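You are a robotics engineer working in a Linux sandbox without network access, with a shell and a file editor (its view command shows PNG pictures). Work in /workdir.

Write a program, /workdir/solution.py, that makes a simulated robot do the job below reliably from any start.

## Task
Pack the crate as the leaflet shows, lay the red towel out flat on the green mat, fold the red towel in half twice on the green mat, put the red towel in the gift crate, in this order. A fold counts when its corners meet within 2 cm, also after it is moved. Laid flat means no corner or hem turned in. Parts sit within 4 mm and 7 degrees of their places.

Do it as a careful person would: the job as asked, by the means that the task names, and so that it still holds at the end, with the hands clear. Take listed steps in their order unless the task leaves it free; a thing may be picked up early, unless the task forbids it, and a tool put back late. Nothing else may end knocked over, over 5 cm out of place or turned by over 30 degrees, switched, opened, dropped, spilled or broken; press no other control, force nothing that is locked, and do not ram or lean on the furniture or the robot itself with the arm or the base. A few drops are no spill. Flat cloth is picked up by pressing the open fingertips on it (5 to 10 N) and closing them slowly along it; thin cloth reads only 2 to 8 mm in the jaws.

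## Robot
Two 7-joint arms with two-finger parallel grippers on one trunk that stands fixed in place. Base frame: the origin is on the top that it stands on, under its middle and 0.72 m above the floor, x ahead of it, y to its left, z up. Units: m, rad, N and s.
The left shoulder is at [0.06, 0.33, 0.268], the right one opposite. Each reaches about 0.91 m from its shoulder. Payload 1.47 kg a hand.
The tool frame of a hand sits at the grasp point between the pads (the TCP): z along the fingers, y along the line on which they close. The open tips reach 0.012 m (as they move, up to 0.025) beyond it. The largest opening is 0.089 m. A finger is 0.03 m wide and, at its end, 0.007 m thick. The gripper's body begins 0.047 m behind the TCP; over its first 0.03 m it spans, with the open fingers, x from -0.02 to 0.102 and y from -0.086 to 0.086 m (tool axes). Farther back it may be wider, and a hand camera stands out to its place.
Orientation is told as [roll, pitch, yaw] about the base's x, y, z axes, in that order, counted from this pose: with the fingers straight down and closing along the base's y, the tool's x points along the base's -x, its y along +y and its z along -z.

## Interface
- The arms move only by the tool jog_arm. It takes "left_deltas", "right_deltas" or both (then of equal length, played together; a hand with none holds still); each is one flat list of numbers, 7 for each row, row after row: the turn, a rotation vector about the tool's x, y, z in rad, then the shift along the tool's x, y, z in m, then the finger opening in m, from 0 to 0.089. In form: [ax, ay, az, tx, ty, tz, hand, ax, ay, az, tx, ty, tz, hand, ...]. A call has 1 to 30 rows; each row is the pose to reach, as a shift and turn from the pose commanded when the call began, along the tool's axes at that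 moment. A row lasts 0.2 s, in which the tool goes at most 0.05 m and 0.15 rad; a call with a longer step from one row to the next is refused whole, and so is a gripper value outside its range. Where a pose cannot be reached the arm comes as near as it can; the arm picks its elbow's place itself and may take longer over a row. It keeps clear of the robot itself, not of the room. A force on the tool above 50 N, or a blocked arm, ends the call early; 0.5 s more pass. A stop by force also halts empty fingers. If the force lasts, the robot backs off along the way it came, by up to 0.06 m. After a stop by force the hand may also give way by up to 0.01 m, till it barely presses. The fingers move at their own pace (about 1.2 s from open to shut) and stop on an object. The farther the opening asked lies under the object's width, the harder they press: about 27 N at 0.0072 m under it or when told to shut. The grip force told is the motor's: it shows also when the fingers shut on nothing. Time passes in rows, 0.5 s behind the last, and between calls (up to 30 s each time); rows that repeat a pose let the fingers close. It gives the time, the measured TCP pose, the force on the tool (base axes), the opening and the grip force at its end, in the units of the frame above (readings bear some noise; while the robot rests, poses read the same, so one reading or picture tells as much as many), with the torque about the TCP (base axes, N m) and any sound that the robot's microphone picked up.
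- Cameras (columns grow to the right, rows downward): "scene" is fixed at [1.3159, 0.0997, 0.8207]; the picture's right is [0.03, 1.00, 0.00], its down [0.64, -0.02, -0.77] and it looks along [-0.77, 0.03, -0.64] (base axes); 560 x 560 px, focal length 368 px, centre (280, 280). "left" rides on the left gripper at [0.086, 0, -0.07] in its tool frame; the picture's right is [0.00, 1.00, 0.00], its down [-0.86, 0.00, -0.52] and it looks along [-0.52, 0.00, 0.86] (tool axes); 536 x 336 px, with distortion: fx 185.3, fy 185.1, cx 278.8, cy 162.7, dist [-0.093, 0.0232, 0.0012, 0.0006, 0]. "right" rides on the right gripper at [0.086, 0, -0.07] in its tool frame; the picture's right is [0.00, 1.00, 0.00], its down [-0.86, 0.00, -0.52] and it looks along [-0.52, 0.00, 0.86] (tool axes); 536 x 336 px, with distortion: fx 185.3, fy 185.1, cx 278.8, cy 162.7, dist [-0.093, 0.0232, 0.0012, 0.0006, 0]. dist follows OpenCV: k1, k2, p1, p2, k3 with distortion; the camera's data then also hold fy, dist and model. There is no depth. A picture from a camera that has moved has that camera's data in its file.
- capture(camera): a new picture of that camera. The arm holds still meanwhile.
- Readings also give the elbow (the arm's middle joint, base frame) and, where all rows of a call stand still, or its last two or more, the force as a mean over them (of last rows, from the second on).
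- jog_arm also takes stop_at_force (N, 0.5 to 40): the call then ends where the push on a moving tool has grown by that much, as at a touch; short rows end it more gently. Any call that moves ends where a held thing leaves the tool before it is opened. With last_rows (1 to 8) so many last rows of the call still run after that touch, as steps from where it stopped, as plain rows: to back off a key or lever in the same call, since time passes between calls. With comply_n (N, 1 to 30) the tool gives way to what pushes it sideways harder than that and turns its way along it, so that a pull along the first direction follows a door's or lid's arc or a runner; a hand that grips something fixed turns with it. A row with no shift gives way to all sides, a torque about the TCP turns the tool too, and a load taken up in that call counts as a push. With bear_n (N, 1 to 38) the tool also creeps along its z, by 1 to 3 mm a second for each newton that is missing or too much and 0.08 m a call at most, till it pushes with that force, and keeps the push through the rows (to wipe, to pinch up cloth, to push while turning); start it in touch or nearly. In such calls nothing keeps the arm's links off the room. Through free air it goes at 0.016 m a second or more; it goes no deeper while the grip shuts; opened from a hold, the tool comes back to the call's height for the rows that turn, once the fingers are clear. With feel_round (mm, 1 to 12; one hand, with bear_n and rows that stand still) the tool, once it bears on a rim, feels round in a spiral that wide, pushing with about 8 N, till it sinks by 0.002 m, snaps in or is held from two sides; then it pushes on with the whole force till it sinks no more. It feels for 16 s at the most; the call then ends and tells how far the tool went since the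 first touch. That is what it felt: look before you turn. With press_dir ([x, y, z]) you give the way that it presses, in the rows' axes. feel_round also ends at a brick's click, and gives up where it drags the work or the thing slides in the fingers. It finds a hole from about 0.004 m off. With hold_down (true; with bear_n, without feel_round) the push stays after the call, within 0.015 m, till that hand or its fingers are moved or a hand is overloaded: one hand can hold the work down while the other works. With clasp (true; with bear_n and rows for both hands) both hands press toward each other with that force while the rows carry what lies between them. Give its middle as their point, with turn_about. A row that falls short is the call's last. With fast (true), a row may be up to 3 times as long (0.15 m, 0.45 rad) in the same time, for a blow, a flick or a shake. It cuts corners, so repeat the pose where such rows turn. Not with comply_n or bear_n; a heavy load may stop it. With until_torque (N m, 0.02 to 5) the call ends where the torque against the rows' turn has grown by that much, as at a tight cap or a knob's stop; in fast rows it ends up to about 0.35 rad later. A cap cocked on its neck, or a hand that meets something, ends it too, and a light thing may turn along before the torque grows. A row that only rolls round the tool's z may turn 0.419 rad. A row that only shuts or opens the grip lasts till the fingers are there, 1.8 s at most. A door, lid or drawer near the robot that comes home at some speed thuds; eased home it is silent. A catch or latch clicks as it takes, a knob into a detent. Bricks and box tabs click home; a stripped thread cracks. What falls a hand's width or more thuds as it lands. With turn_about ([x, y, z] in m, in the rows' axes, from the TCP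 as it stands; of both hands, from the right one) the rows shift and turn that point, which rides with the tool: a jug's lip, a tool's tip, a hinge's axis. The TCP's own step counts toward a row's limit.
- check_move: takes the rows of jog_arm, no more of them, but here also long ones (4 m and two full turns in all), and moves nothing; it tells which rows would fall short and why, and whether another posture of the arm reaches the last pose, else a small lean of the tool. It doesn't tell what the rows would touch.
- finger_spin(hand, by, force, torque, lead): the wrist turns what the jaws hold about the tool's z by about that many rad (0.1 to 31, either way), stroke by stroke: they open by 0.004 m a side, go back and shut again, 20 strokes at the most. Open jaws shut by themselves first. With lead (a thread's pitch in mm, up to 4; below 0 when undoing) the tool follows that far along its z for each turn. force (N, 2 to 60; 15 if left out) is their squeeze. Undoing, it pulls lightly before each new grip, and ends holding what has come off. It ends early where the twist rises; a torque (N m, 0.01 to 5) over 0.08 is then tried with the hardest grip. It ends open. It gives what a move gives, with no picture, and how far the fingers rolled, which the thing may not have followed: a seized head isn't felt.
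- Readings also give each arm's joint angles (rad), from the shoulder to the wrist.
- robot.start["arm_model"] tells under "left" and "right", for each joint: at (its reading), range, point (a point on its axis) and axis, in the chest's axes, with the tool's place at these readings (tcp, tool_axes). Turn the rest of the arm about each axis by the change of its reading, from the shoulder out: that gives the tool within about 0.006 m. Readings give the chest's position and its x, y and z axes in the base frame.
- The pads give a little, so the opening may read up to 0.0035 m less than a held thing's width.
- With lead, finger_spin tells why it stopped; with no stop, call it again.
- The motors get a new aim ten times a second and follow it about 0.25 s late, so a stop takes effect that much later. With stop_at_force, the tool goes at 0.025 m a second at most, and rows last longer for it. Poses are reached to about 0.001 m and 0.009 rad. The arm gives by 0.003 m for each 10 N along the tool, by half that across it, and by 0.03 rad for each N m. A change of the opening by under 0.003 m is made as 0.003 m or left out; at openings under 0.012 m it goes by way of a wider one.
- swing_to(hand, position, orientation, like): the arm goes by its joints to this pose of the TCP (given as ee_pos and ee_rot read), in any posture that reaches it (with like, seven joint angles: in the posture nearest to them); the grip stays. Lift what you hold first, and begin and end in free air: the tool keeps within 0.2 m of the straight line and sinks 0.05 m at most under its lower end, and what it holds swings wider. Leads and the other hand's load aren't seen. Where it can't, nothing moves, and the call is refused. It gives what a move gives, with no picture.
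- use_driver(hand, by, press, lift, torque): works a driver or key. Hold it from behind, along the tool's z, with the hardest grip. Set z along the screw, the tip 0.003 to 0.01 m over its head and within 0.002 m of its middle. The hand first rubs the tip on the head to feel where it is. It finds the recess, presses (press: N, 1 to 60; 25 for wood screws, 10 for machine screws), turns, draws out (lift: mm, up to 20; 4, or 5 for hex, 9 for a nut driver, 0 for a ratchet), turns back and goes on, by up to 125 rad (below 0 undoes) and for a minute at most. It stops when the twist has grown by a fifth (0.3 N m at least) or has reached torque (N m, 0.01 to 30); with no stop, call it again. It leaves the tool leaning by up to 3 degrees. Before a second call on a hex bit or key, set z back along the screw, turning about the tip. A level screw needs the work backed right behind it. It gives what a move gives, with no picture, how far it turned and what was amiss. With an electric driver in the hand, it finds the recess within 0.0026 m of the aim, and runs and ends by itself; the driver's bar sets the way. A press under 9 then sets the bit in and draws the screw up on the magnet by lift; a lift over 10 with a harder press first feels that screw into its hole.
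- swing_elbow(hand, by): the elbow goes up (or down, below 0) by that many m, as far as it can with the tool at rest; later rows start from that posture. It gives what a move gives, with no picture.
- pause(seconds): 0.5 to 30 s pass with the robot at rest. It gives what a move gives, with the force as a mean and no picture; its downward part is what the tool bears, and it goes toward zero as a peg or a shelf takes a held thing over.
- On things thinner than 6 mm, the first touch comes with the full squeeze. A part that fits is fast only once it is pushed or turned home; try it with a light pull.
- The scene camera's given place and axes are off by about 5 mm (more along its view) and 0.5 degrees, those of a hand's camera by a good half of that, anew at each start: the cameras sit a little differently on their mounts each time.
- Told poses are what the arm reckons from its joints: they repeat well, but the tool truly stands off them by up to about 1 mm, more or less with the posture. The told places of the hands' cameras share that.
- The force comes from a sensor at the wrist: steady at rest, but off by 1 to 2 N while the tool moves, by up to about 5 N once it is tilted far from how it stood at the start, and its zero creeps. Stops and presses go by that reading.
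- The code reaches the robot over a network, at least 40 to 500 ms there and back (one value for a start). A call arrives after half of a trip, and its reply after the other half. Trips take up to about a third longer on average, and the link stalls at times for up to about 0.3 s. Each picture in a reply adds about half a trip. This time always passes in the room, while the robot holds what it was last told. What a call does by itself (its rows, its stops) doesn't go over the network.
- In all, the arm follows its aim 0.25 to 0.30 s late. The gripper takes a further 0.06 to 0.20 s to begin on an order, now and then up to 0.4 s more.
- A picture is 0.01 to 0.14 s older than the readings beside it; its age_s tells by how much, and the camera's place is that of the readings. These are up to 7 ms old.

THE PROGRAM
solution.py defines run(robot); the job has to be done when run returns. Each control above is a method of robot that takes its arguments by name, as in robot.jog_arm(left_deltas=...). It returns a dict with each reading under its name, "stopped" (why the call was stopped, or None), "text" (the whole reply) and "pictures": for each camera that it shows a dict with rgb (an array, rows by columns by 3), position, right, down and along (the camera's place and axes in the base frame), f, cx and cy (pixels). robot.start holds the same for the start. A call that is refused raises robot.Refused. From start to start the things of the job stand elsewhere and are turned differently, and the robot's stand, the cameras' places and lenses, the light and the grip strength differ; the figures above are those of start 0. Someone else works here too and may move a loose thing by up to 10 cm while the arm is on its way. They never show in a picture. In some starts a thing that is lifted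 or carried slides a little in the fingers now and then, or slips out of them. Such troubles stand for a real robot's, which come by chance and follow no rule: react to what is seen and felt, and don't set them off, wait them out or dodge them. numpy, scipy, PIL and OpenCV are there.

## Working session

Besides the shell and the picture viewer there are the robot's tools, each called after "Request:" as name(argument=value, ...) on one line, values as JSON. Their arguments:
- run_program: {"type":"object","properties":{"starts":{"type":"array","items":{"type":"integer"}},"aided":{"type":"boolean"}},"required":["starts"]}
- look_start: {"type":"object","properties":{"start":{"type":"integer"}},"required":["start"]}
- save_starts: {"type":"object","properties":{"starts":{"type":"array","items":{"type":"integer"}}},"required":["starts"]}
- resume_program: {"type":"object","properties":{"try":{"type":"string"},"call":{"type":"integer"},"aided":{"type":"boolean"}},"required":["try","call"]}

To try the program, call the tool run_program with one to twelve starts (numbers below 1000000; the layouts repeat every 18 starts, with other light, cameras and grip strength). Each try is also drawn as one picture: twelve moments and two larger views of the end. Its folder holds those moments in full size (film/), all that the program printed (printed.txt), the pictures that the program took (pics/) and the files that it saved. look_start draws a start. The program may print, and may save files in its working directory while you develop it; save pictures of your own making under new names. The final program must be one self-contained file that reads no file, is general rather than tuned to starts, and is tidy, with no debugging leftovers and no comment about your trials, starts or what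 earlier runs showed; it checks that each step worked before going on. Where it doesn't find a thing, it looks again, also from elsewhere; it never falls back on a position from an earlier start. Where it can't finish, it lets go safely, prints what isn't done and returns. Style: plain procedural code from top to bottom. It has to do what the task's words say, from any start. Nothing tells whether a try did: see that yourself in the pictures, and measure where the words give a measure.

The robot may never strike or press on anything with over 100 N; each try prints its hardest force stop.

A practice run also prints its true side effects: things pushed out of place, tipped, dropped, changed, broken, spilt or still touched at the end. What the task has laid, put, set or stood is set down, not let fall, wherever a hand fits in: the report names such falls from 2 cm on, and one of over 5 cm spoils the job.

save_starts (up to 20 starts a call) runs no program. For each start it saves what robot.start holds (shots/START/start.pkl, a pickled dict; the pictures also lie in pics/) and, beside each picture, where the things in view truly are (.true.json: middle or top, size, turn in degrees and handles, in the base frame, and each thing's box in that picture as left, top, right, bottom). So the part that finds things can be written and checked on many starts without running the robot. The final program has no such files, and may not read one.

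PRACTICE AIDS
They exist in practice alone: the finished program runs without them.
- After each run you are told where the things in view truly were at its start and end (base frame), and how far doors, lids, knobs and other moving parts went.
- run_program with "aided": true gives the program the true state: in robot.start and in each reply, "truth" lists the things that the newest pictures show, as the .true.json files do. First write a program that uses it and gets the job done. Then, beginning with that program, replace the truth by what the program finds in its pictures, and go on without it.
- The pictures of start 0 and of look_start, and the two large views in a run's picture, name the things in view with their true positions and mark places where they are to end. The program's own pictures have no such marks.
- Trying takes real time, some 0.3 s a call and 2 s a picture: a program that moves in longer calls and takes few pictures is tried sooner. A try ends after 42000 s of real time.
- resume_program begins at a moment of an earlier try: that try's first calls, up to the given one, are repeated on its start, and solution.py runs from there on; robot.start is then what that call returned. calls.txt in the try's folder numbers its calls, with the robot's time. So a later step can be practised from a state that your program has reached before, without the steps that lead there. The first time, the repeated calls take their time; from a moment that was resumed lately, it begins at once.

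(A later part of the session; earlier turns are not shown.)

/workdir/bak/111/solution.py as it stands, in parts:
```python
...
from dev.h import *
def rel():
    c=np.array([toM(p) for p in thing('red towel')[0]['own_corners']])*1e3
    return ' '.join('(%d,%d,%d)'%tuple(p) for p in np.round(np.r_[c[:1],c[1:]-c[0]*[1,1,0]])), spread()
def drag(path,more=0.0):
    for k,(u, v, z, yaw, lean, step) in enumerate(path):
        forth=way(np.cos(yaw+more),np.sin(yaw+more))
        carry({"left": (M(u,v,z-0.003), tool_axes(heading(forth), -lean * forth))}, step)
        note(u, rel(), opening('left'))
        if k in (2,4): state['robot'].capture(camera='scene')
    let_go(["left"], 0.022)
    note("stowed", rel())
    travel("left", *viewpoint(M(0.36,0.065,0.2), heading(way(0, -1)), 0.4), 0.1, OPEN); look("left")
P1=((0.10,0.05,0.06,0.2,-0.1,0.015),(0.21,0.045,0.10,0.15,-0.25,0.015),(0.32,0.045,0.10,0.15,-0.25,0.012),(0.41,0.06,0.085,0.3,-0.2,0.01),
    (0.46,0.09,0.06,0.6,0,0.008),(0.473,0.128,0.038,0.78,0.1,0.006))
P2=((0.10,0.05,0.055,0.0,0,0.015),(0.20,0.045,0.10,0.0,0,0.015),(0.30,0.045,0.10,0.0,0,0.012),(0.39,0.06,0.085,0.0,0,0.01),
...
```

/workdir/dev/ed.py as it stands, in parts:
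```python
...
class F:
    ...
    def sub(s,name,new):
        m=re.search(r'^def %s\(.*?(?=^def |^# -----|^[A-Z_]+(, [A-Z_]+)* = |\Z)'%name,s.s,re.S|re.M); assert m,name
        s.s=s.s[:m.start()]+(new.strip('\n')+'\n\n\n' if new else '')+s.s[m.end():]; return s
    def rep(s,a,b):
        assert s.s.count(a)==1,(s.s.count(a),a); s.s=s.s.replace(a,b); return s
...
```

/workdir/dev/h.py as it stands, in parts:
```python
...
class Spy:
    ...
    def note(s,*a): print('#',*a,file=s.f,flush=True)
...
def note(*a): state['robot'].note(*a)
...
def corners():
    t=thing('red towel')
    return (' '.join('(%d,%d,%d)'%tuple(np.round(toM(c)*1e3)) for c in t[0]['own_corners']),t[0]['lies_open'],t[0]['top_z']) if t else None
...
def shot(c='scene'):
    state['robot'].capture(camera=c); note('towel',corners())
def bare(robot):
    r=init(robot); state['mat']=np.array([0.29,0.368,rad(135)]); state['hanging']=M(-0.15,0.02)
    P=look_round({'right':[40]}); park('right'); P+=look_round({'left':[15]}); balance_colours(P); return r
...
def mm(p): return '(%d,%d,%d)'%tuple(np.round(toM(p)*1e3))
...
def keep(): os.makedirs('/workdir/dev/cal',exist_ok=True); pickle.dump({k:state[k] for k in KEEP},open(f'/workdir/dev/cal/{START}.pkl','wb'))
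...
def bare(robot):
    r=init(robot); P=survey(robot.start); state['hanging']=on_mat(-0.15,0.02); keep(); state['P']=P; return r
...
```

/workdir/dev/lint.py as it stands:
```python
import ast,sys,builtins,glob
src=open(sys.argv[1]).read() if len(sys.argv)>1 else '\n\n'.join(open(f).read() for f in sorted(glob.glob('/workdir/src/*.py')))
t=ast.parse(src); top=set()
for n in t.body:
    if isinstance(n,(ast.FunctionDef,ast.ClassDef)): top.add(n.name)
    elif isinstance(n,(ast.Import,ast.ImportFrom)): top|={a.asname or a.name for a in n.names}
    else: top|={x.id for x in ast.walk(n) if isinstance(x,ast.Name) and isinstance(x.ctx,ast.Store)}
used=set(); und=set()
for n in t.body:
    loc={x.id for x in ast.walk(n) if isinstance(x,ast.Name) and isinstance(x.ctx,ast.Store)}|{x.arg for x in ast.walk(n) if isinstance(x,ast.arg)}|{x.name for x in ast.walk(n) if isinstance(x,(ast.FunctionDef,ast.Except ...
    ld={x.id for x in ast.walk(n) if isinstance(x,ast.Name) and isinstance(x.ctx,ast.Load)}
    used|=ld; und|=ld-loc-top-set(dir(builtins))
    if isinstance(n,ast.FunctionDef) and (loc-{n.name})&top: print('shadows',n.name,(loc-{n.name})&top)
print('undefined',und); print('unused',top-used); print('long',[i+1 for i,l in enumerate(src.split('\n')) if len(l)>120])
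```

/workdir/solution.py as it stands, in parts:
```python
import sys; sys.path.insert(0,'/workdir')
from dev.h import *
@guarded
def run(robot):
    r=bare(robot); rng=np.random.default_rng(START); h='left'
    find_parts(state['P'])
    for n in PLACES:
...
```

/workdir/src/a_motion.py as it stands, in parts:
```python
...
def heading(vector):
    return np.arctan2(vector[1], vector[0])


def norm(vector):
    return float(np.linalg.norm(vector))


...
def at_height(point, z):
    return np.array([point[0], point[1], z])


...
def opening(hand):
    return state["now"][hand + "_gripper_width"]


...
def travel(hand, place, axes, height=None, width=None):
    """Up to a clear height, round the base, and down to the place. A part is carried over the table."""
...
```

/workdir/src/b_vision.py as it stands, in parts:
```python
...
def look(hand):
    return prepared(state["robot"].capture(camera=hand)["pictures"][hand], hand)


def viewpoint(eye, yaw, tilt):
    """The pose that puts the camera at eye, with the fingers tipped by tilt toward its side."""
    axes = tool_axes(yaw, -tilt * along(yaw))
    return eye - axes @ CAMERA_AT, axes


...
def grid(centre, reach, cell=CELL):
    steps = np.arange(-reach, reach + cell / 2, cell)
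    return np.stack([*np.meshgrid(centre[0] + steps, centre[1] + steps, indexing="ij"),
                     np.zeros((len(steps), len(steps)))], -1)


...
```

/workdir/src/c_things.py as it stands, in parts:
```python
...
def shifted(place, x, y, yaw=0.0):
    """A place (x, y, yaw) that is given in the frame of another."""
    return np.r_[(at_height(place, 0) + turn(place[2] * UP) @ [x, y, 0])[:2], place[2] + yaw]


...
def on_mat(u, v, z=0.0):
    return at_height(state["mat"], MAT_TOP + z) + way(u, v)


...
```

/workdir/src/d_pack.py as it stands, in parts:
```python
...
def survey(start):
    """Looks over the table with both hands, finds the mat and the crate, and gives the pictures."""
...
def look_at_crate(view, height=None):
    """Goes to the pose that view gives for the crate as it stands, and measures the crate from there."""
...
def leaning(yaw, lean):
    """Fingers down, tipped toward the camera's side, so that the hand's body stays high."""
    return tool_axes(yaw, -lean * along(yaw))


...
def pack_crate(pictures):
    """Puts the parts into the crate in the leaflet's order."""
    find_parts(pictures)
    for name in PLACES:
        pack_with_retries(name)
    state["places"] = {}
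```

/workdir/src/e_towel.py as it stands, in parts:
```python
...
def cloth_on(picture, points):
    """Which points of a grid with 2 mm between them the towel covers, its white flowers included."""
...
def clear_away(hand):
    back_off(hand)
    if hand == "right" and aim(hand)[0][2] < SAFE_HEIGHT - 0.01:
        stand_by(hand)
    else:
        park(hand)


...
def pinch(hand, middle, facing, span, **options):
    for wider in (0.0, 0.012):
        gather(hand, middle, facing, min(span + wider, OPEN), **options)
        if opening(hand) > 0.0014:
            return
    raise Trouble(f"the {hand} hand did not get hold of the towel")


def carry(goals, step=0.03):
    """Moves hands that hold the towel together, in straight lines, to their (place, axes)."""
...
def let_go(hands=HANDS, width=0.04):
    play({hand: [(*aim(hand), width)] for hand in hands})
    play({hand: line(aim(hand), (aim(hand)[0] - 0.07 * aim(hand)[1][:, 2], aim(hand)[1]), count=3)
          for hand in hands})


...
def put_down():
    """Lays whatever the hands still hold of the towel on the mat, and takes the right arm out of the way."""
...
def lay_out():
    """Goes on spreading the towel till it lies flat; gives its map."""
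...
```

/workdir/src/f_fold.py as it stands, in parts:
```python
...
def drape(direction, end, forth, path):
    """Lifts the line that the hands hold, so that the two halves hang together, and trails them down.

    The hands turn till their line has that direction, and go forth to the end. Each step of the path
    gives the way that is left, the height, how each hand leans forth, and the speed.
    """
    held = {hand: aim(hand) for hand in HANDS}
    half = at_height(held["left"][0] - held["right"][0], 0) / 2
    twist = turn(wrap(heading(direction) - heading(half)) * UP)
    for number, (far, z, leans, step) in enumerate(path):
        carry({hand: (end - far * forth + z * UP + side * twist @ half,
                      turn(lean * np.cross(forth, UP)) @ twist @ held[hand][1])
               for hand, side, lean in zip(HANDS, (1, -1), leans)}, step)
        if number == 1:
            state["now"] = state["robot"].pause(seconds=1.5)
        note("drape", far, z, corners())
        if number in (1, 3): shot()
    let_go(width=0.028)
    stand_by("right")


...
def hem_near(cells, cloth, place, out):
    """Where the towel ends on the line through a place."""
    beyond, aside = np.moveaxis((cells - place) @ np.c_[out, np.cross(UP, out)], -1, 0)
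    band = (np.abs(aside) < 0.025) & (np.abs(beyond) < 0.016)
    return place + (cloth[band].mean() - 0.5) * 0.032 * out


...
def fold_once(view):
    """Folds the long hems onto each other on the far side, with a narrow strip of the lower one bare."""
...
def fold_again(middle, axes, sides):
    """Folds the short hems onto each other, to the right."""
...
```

View /workdir/runs/109_start13/film.png

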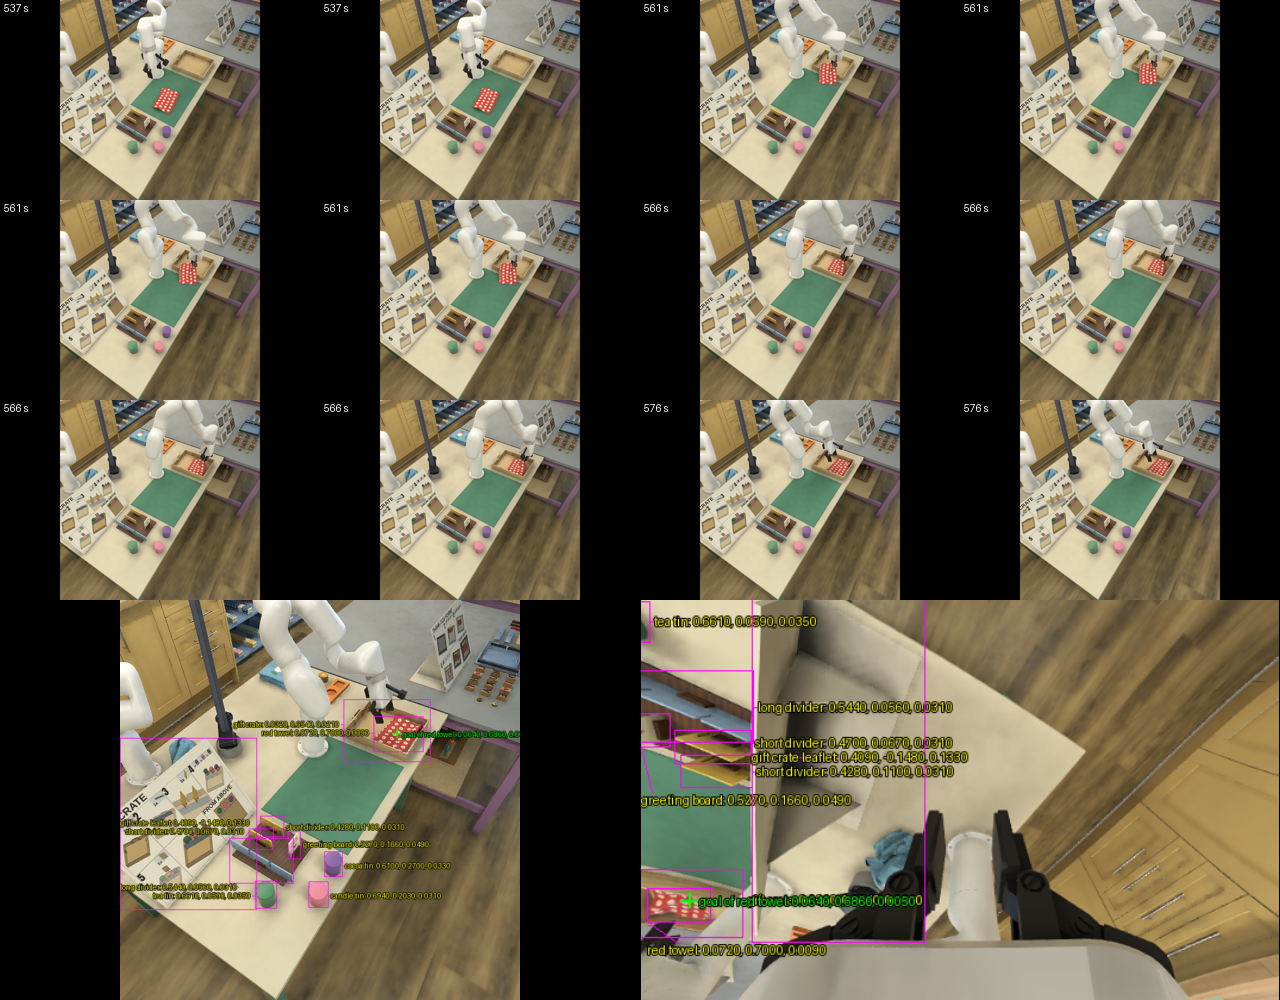

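```bash
cd /workdir && python - <<'E'
import sys; sys.path.insert(0,'dev')
from ed import F
with F('f_fold.py') as f:
    f.sub('stow','''def crate_view():
    return viewpoint(at_height(shifted(state["crate"], 0, 0.04), 0.23), heading(way(0, -1)), 0.4)


def stow(middle, axes, sides):
    """Draws the folded towel over the crate's wall into the large compartment.

    It is held where the long hems run round the last fold: drawn by these, the corners stay together.
    """
    out, far = axes
    corner = middle + sides / 2 @ axes
    look_at_crate(crate_view)
    travel("left", *viewpoint(at_height(corner, 0.17) - 0.03 * far, heading(-out), 0.2), 0.1, OPEN)
    cells = grid(corner, 0.12, MAP_CELL) + (MAT_TOP + 0.008) * UP
    cloth = cloth_on(look("left"), cells)
    seen = hem_near(cells, cloth, corner - 0.05 * far, out) + 0.05 * far
    seen = hem_near(cells, cloth, seen - 0.04 * out, far) + 0.04 * out
    note("corner", mm(corner), mm(seen), rel())
    pinch("left", seen - 0.018 * far - 0.008 * out, -out, 0.055, toward=-far)
    note("held", rel())
    for x, y, z, yaw, lean, step in (
            (0.285, 0.026, 0.06, -0.4, -0.1, 0.015), (0.175, 0.021, 0.1, -0.45, -0.25, 0.015),
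            (0.065, 0.021, 0.1, -0.45, -0.25, 0.012), (-0.025, 0.036, 0.085, -0.3, -0.2, 0.01),
            (-0.075, 0.066, 0.06, 0.0, 0.0, 0.008), (-0.088, 0.104, 0.038, 0.18, 0.1, 0.006)):
        place = shifted(state["crate"], x, y, np.pi - yaw)
        carry({"left": (at_height(place, z), leaning(place[2], lean))}, step)
        note("dragged", x, rel(), opening("left"))
    let_go(["left"], opening("left") + 0.012)
    look_at_crate(crate_view)
    note("STOWED", rel())
''')
    f.rep('''        if number in (1, 3): shot()
''','')
open('src/g_run.py','w').write('''# ---------------------------------------------------------------- the job

def put_towel_away():
    state["hanging"] = on_mat(-0.15, 0.02)
    for tries_left in range(TOWEL_TRIES - 1, -1, -1):
        view = lay_out()
        note("FLAT", corners())
        try:
            stow(*fold_again(*fold_once(view)))
            return
        except Trouble as trouble:
            note("TROUBLE", trouble, corners())
            if not tries_left:
                raise
            print("Once more:", trouble)
            put_down()


def run(robot):
    state.update(robot=robot, now=robot.start, aim={}, asked=dict.fromkeys(HANDS, OPEN),
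                 mount={hand: np.zeros(6) for hand in HANDS}, gains={hand: np.ones(3) for hand in HANDS},
                 places={}, feet={}, tried=[], chance=np.random.default_rng(0))
    undone = "packing the crate, and spreading, folding and packing the towel"
    try:
        pack_crate(survey(robot.start))
        note("PACKED")
        undone = "spreading, folding and packing the towel"
        put_towel_away()
    except (Trouble, robot.Refused) as trouble:
        print(f"Not done: {undone} ({trouble}).")
    for hand in HANDS:
        clear_away(hand)
'''.replace('TOWEL_TRIES - 1','0'))
h=open('dev/h.py').read()
h+='''
def rel():
    t=thing('red towel')
    if not t: return None
    c=np.array([toM(p) for p in t[0]['own_corners']])*1e3
    return ' '.join('(%d,%d,%d)'%tuple(p) for p in np.round(np.r_[c[:1],c[1:]-c[0]*[1,1,0]])), spread()
def toM(p):
    d=np.array(p)-on_mat(0,0); return np.array([d@way(1,0),d@way(0,1),d[2]])
def thing(name): return [t for t in state['robot'].truth or [] if t['name']==name]
def spread():
    t=thing('red towel')
    if not t: return None
    c=np.array(t[0]['own_corners']); return round(1e3*max(norm(a-b) for a in c for b in c))
'''
open('dev/h.py','w').write(h)
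open('solution.py','w').write('''import sys; sys.path.insert(0,'/workdir')
from dev.h import *
@guarded
def run(robot):
    r=bare(robot); pack_crate(state['P']); note('PACKED'); keep(); put_towel_away()
''')
open('build.py','w').write('''"python build.py [out]: the single-file program from src/, without the dev notes"
import glob,re,sys,ast
s='\\n\\n'.join(open(f).read() for f in sorted(glob.glob('/workdir/src/*.py')))
L=s.split('\\n'); drop=set()
def dev(n):
    if isinstance(n,ast.Expr):
        v=n.value.body if isinstance(n.value,ast.IfExp) else n.value
        return isinstance(v,ast.Call) and getattr(v.func,'id','') in ('note','shot')
    return isinstance(n,ast.If) and not n.orelse and all(map(dev,n.body))
for n in ast.walk(ast.parse(s)):
    if isinstance(n,ast.stmt) and dev(n): drop|=set(range(n.lineno-1,n.end_lineno))
s='\\n'.join(l for i,l in enumerate(L) if i not in drop); ast.parse(s)
open(sys.argv[1] if len(sys.argv)>1 else '/workdir/final.py','w').write(s); print(s.count('\\n'),'lines')
''')
E
python build.py && python dev/lint.py final.py | grep -v shadows; cat lg.py tt.sh at.sh pics.py
```

```text
2057 lines
undefined set()
unused {'round_frame', '_', 'run'}
long [1026, 1194, 1203, 1215, 1729, 1996]
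import sys,glob,re
# lg.py run [pattern] : compact log
d=sorted(glob.glob(f'runs/{sys.argv[1]}*'))
for r in d:
    if len(d)>1: print('==',r)
    for l in open(r+'/log.txt'):
        l=l.rstrip()
        if 'capture' in l[:14] or 'every row is in reach' in l: continue
        if len(sys.argv)>2 and not re.search(sys.argv[2],l): continue
        if len(sys.argv)<4: l=re.sub(r" q=\[.*?\]","",l)
        l=re.sub(r", 'box': \[.*?\]|'size': \[.*?\], |'name': ","",l).replace(', ',',').replace("'","")
        print(l[:330])
#!/bin/bash
# towel notes only
./tl.sh $1 400 | grep -v "the force on\|# crate\|# mat" | uniq | sed -E 's/^# //; s/^(lowest \S+ [0-9.]{5})[0-9]* /\1 /; s/^([0-9]+) jog_a (t=\S+).* ([lr]) n=.*held thing left.*/\1 \2 \3 left-the-tool/' | cut -c1-${2:-150}
#!/bin/bash
# ./at.sh RUN from to [width]
awk -v a=$2 -v b=$3 '/^[0-9]/{n=$1} n>=a && n<=b' runs/$1/log.txt | grep -v "capture\|every row is in reach" | sed 's/ jog_a t=[0-9.]* ([0-9]*)//; s/ T=\[[^]]*\]//; s/, /,/g' | ( [ -z "$Q" ] && sed 's/ q=\[[^]]*\]//' || cat ) | cut -c1-${4:-170}
"last N hand pictures of a run, in a grid -> viz/a.png"
import glob,cv2,sys,numpy as np
run,n=sys.argv[1],int(sys.argv[2]); cols=int(sys.argv[3]) if len(sys.argv)>3 else 3; skip=int(sys.argv[4]) if len(sys.argv)>4 else 0
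fs=sorted(glob.glob(f'runs/{run}*/pics/*.png'),key=lambda f:int(f.split('/')[-1].split('_')[0]))
fs=fs[-n-skip:len(fs)-skip]
ims=[]
for f in fs:
    im=cv2.imread(f)
    im=cv2.resize(im[130:350,250:560],(536,336)) if 'scene' in f else im
    cv2.putText(im,f.split('/')[-1][:-4],(4,330),0,0.6,(0,255,255),2); ims.append(im)
ims+=[np.zeros_like(ims[0])]*(-len(ims)%cols)
cv2.imwrite('viz/a.png',np.vstack([np.hstack(ims[i:i+cols]) for i in range(0,len(ims),cols)]))
```

Request:
run_program(starts=[200,201,202,203], aided=true)

```text
start 200: the program ran to its end; ended at 867 s after 464 calls; force stops 1, the hardest at 50 N; side effects: none; picture: runs/115_start200/film.png
truly, at the start (base frame, m): long divider middle [0.544, 0.056, 0.031], turned -135.0 degrees; short divider middle [0.47, 0.067, 0.031], turned -135.0 degrees; short divider middle [0.428, 0.11, 0.031], turned -135.0 degrees; greeting board middle [0.527, 0.166, 0.049], turned 135.0 degrees; tea tin middle [0.655, 0.223, 0.035], turned 138.0 degrees; candle tin middle [0.712, 0.157, 0.031], turned -137.0 degrees; cocoa tin middle [0.63, -0.013, 0.033], turned -48.0 degrees; red towel middle [0.321, 0.337, 0.024], its own corners [[0.337, 0.36, 0.01], [0.214, 0.341, 0.004], [0.396, 0.326, 0.04], [0.473, 0.302, 0.004]], 24% lying open; green mat top [0.29, 0.368, 0.003], turned 135.0 degrees; gift crate top [0.064, 0.686, 0.005], turned 135.0 degrees; gift crate leaflet middle [0.38, -0.133, 0.133], turned 132.0 degrees
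truly, at the end (base frame, m): long divider middle [-0.003, 0.617, 0.03], turned -45.0 degrees; short divider middle [0.0, 0.566, 0.03], turned -135.0 degrees; short divider middle [-0.055, 0.621, 0.03], turned -135.0 degrees; greeting board middle [-0.065, 0.555, 0.065], turned -45.0 degrees; tea tin middle [0.025, 0.532, 0.04], turned -34.0 degrees; candle tin middle [-0.031, 0.59, 0.036], turned 13.0 degrees; cocoa tin middle [-0.088, 0.644, 0.038], turned 119.0 degrees; red towel middle [0.372, 0.329, 0.012], its own corners [[0.48, 0.292, 0.004], [0.483, 0.285, 0.004], [0.487, 0.354, 0.006], [0.472, 0.333, 0.004]], 28% lying open; green mat top [0.29, 0.368, 0.003], turned 135.0 degrees; gift crate middle [0.034, 0.654, 0.021], turned 135.0 degrees
Once more: stopped in row 4 (left hand): the held thing left the tool; the commanded pose is now the measured one
Once more: stopped in row 5 (left hand): the held thing left the tool; the commanded pose is now the measured one
Once more: stopped in row 7 (left hand): the held thing left the tool; the commanded pose is now the measured one

start 201: the program ran to its end; ended at 752 s after 342 calls; force stops 0; side effects: none; picture: runs/115_start201/film.png
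truly, at the start (base frame, m): long divider middle [0.544, 0.056, 0.031], turned -135.0 degrees; short divider middle [0.47, 0.067, 0.031], turned -135.0 degrees; short divider middle [0.428, 0.11, 0.031], turned -135.0 degrees; greeting board middle [0.527, 0.166, 0.049], turned 135.0 degrees; tea tin middle [0.704, 0.18, 0.035], turned 71.0 degrees; candle tin middle [0.596, 0.281, 0.031], turned -21.0 degrees; cocoa tin middle [0.632, 0.0, 0.033], turned 160.0 degrees; red towel middle [0.345, 0.393, 0.025], its own corners [[0.369, 0.409, 0.005], [0.255, 0.412, 0.004], [0.386, 0.334, 0.051], [0.486, 0.324, 0.004]], 22% lying open; green mat top [0.29, 0.368, 0.003], turned 135.0 degrees; gift crate top [0.064, 0.686, 0.005], turned 135.0 degrees; gift crate leaflet middle [0.363, -0.118, 0.133], turned 138.0 degrees
truly, at the end (base frame, m): long divider middle [-0.004, 0.619, 0.03], turned -45.0 degrees; short divider middle [0.0, 0.567, 0.03], turned -135.0 degrees; short divider middle [-0.055, 0.623, 0.03], turned -135.0 degrees; greeting board middle [-0.065, 0.557, 0.065], turned -45.0 degrees; tea tin middle [0.024, 0.533, 0.04], turned -142.0 degrees; candle tin middle [-0.032, 0.592, 0.036], turned 119.0 degrees; cocoa tin middle [-0.087, 0.647, 0.038], turned -36.0 degrees; red towel middle [0.364, 0.331, 0.015], its own corners [[0.437, 0.346, 0.02], [0.47, 0.345, 0.004], [0.478, 0.297, 0.004], [0.45, 0.321, 0.006]], 26% lying open; green mat top [0.29, 0.368, 0.003], turned 135.0 degrees; gift crate top [0.064, 0.687, 0.005], turned 135.0 degrees; gift crate leaflet middle [0.363, -0.118, 0.133], turned 138.0 degrees

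start 202: the program ran to its end; ended at 1841 s after 850 calls; force stops 0; side effects: none; picture: runs/115_start202/film.png
truly, at the start (base frame, m): long divider middle [0.544, 0.056, 0.031], turned -135.0 degrees; short divider middle [0.47, 0.067, 0.031], turned -135.0 degrees; short divider middle [0.428, 0.11, 0.031], turned -135.0 degrees; greeting board middle [0.527, 0.166, 0.049], turned 135.0 degrees; tea tin middle [0.633, 0.214, 0.035], turned 68.0 degrees; candle tin middle [0.66, 0.045, 0.031], turned -8.0 degrees; cocoa tin middle [0.594, 0.297, 0.033], turned 142.0 degrees; red towel middle [0.341, 0.31, 0.024], its own corners [[0.371, 0.285, 0.006], [0.25, 0.334, 0.004], [0.396, 0.256, 0.041], [0.481, 0.24, 0.004]], 23% lying open; green mat top [0.29, 0.368, 0.003], turned 135.0 degrees; gift crate top [0.064, 0.686, 0.005], turned 135.0 degrees; gift crate leaflet middle [0.378, -0.112, 0.133], turned 135.0 degrees
truly, at the end (base frame, m): long divider middle [-0.006, 0.619, 0.03], turned -44.0 degrees; short divider middle [-0.002, 0.567, 0.03], turned -134.0 degrees; short divider middle [-0.058, 0.622, 0.03], turned -134.0 degrees; greeting board middle [-0.069, 0.555, 0.065], turned -44.0 degrees; tea tin middle [0.022, 0.535, 0.04], turned -115.0 degrees; candle tin middle [-0.034, 0.591, 0.036], turned 152.0 degrees; cocoa tin middle [-0.091, 0.647, 0.038], turned -78.0 degrees; red towel middle [0.272, 0.334, 0.008], its own corners [[0.418, 0.409, 0.011], [0.209, 0.126, 0.014], [0.405, 0.237, 0.004], [0.217, 0.513, 0.019]], 56% lying open; green mat top [0.29, 0.368, 0.003], turned 135.0 degrees; gift crate top [0.062, 0.688, 0.005], turned 136.0 degrees; gift crate leaflet middle [0.378, -0.112, 0.133],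 turned 135.0 degrees
Once more: the greeting board does not stand in its place
Once more: the fingers missed the greeting board
Once more: the fingers missed the greeting board
Once more: the fingers missed the greeting board
Once more: the greeting board could not be stood up
Once more: the left hand did not get hold of the towel

start 203: the program ran to its end; ended at 1222 s after 519 calls; force stops 1, the hardest at 67 N; side effects: none; picture: runs/115_start203/film.png
truly, at the start (base frame, m): long divider middle [0.544, 0.056, 0.031], turned -135.0 degrees; short divider middle [0.47, 0.067, 0.031], turned -135.0 degrees; short divider middle [0.428, 0.11, 0.031], turned -135.0 degrees; greeting board middle [0.527, 0.166, 0.049], turned 135.0 degrees; tea tin middle [0.586, -0.022, 0.035], turned -142.0 degrees; candle tin middle [0.58, 0.261, 0.031], turned -117.0 degrees; cocoa tin middle [0.718, 0.091, 0.033], turned 60.0 degrees; red towel middle [0.299, 0.305, 0.024], its own corners [[0.327, 0.315, 0.004], [0.226, 0.309, 0.004], [0.358, 0.266, 0.037], [0.448, 0.267, 0.004]], 23% lying open; green mat top [0.29, 0.368, 0.003], turned 135.0 degrees; gift crate top [0.064, 0.686, 0.005], turned 135.0 degrees; gift crate leaflet middle [0.391, -0.132, 0.133], turned 136.0 degrees
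truly, at the end (base frame, m): long divider middle [-0.012, 0.62, 0.03], turned -43.0 degrees; short divider middle [-0.006, 0.569, 0.03], turned -132.0 degrees; greeting board middle [-0.072, 0.555, 0.065], turned -43.0 degrees; tea tin middle [0.021, 0.534, 0.04], turned 28.0 degrees; candle tin middle [-0.04, 0.592, 0.036], turned 12.0 degrees; red towel middle [0.363, 0.338, 0.013], its own corners [[0.448, 0.321, 0.009], [0.483, 0.348, 0.005], [0.484, 0.342, 0.004], [0.471, 0.328, 0.004]], 25% lying open; green mat top [0.29, 0.368, 0.003], turned 135.0 degrees; gift crate middle [0.023, 0.658, 0.021], turned 137.0 degrees
Once more: the towel could not be carried on
```

```bash
cd /workdir; cat > tw.sh <<'E'
#!/bin/bash
# towel notes after PACKED: ./tw.sh RUN_startS [from-regex] [width]
for d in runs/$1*; do echo "== $d"; sed -n "/# ${2:-PACKED}/,\$p" $d/log.txt | awk '/^[0-9]/{n=$1; if (match($0,/t=[0-9]+/)) t=substr($0,RSTART+2,RLENGTH-2); if ($0 ~ /left the tool/) print n, "LEFT THE TOOL"; if ($0 ~ /above 50|force limit|blocked/) print n, "FORCE"} /^#/{sub(/^# /,""); print n, t, $0}' | grep -v " crate \[\| drape \| gathered " | sed -E "s/(lowest \S+ [0-9.]{5})[0-9]* /\1 /; s/'//g" | cut -c1-${3:-150}; done
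E
chmod +x tw.sh; ./tw.sh 115_start200; ./tw.sh 115_start201
```

```text
== runs/115_start200
  PACKED
283 528 map ((-38,27,7) (36,-74,1) (-103,45,37) (-175,82,1), 0.24, 0.069)
286 531 map ((-38,27,7) (36,-74,1) (-103,45,37) (-175,82,1), 0.24, 0.069)
305 572 lowest (-193,71,426) 0.444 ((-200,-25,603) (-192,68,423) (-200,-8,520) (-156,16,866), 0.13, 0.869)
316 592 taut 0.414 ((-51,131,179) (-287,-67,341) (-163,92,161) (-15,249,372), 0.26, 0.388)
323 603 laid ((-32,96,2) (-133,-206,11) (-185,43,1) (126,81,27), 0.48, 0.043)
328 614 map ((4,84,9) (-133,-206,11) (-180,42,1) (168,64,45), 0.5, 0.048)
328 614 pair (-182,39,2) (191,86,2) 0.99 0.19
328 614 hem (-182,39,2) (191,86,2) False
349 660 taut 0.356 ((67,192,197) (-182,-98,189) (-211,-64,421) (64,167,449), 0.14, 0.452)
355 670 laid ((141,166,8) (-190,-26,7) (-145,-128,30) (183,-7,57), 0.64, 0.06)
362 682 map ((141,166,8) (-190,-26,7) (-149,-127,10) (161,-26,48), 0.63, 0.057)
362 682 spread (18,-12,0) [0.3782 0.1897] 0.951 [0.0015 0.0159 0.0021 0.0059]
362 682 pair (-94,-184,2) (198,-20,2) 1.0 0.63
362 682 pair (-94,-184,2) (190,85,2) 0.97 0.43
362 682 pair (-147,-138,2) (198,-20,2) 0.98 0.63
362 682 pair (-147,-138,2) (190,85,2) 0.97 0.46
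362 682 pair (-191,-24,2) (198,-20,2) 0.99 0.46
362 682 pair (-191,-24,2) (190,85,2) 1.0 0.29
362 682 pair (-191,-24,2) (143,168,2) 1.0 0.15
362 682 hem (-191,-24,2) (143,168,2) True
387 724 taut 0.367 ((156,117,352) (-206,-23,340) (-209,-37,89) (141,122,81), 0.1, 0.355)
392 735 laid ((182,-59,28) (-197,-75,23) (-217,167,1) (180,181,5), 0.95, 0.035)
399 749 map ((184,-90,6) (-199,-102,8) (-217,167,1) (180,181,5), 0.98, 0.013)
399 749 spread (-13,41,0) [0.3906 0.2654] 0.999 [0.0044 0.0067 0.0037 0.0038]
399 749 spread (-13,41,0) [0.3906 0.2654] 0.999 [0.0044 0.0067 0.0037 0.0038]
399 749 FLAT ((184,-90,6) (-199,-102,8) (-217,167,1) (180,181,5), 0.98, 0.013)
405 LEFT THE TOOL
428 807 map ((178,78,1) (-217,74,2) (-221,76,3) (175,82,6), 0.51, 0.019)
428 807 folded (-20,18,0) [-0.0011 -0.0011] 0.992 400
428 807 strip [5.4 5.8 6.1 6.1 6.2 6.3 6.4 6.8 7.2]
433 816 drawn ((178,78,1) (-217,74,1) (-221,76,3) (174,82,6), 0.52, 0.016)
436 819 map ((178,78,1) (-217,74,1) (-221,76,3) (174,82,6), 0.52, 0.016)
436 819 folded (-20,17,0) [-0.0017 -0.0005] 0.993 400
436 819 strip [6.7 6.9 7.2 7.2 7.4 7.6 7.7 8.  8.5]
438 821 hem (-21,85,0) (-21,87,0)
443 LEFT THE TOOL
446 835 tent ((169,86,1) (-209,81,2) (-192,108,2) (153,98,7), 0.48, 0.058)
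447 835 under -72.59563
452 LEFT THE TOOL
464 866 TROUBLE the right arm does not reach that far ((-187,80,1) (-194,77,1) (-148,129,3) (-152,103,1), 0.28, 0.039)
464 866 FAILED Trouble(the right arm does not reach that far) [(run, 5), (put_towel_away, 2082), (fold_again, 2036), (drape, 1948)]
== runs/115_start201
  PACKED
163 374 map ((-26,84,2) (57,5,1) (-91,43,48) (-169,107,1), 0.22, 0.061)
166 377 map ((-26,84,2) (57,5,1) (-91,43,48) (-169,107,1), 0.22, 0.061)
185 426 lowest (-162,-41,420) 0.449 ((-161,54,656) (-158,-40,409) (-130,-13,493) (-184,20,868), 0.12, 0.871)
193 443 taut 0.399 ((-113,164,222) (-294,-89,374) (-175,41,163) (-40,235,352), 0.19, 0.407)
199 454 laid ((-50,128,7) (-140,-237,32) (-189,4,1) (101,69,9), 0.51, 0.056)
207 470 map ((-14,118,5) (-140,-237,32) (-189,4,1) (170,74,19), 0.53, 0.055)
207 470 pair (-188,5,2) (174,75,2) 0.53 0.61
207 470 pair (-125,-220,2) (127,102,2) 0.66 0.72
207 470 pair (-125,-220,2) (-14,119,2) 0.7 0.49
207 470 hem (-125,-220,2) (-14,119,2) False
222 503 taut 0.347 ((58,181,403) (-216,-72,425) (-184,-76,189) (90,173,187), 0.15, 0.448)
227 513 laid ((182,3,9) (-151,-132,35) (-213,3,1) (159,123,1), 0.69, 0.053)
234 525 map ((198,-5,4) (-132,-85,45) (-214,2,1) (159,123,1), 0.7, 0.048)
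234 525 spread (4,-33,0) [0.3933 0.1991] 0.971 [0.0045 0.0333 0.0063 0.0049]
234 525 pair (-112,-168,2) (161,122,2) 0.68 0.64
234 525 pair (-214,2,2) (161,122,2) 1.0 0.17
234 525 hem (-214,2,2) (161,122,2) True
239 LEFT THE TOOL
259 576 taut 0.371 ((164,111,85) (-197,-35,97) (-204,-23,329) (169,122,327), 0.07, 0.353)
264 587 laid ((181,176,1) (-212,163,1) (-208,-75,7) (191,-67,3), 0.89, 0.027)
271 601 map ((181,176,1) (-212,163,1) (-206,-107,11) (189,-97,14), 1.0, 0.017)
271 601 spread (-13,35,0) [0.3936 0.2756] 1.002 [0.005 0.003 0.003 0.01 ]
271 601 spread (-13,35,0) [0.3936 0.2756] 1.002 [0.005 0.003 0.003 0.01 ]
271 601 FLAT ((181,176,1) (-212,163,1) (-206,-107,11) (189,-97,14), 1.0, 0.017)
277 LEFT THE TOOL
301 669 map ((177,84,5) (-218,74,4) (-218,76,1) (179,82,1), 0.52, 0.013)
301 669 folded (-19,17,0) [-0.0009  0.0017] 0.988 397
301 669 strip [1.4 1.5 1.8 2.5 2.7 3.2 3.3 3.4 3.7 3.8 3.9 4.4]
306 680 drawn ((176,84,5) (-214,74,4) (-218,76,1) (179,82,1), 0.52, 0.013)
309 683 map ((176,84,5) (-214,74,4) (-218,76,1) (179,82,1), 0.52, 0.013)
309 683 folded (-20,17,0) [-0.0021 -0.0011] 0.995 397
309 683 strip [ 5.9  6.6  6.8  6.9  7.3  7.9  8.3  8.3  9.   9.2  9.2 10.1]
311 686 hem (-20,84,0) (-20,87,0)
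319 700 tent ((147,107,4) (-187,91,4) (-207,86,1) (166,94,1), 0.48, 0.063)
320 700 under -86.51581
342 751 map ((-119,87,17) (-143,110,1) (-182,82,1) (-145,79,3), 0.26, 0.035)
342 751 folded (-76,27,0) [0.0202 0.0004] 0.948 66
342 751 TROUBLE the corners of the fold do not meet ((-119,87,17) (-143,110,1) (-182,82,1) (-145,79,3), 0.26, 0.035)
342 751 FAILED Trouble(the corners of the fold do not meet) [(run, 5), (put_towel_away, 2082), (fold_again, 2039), (measure_fold, 1957)]
```

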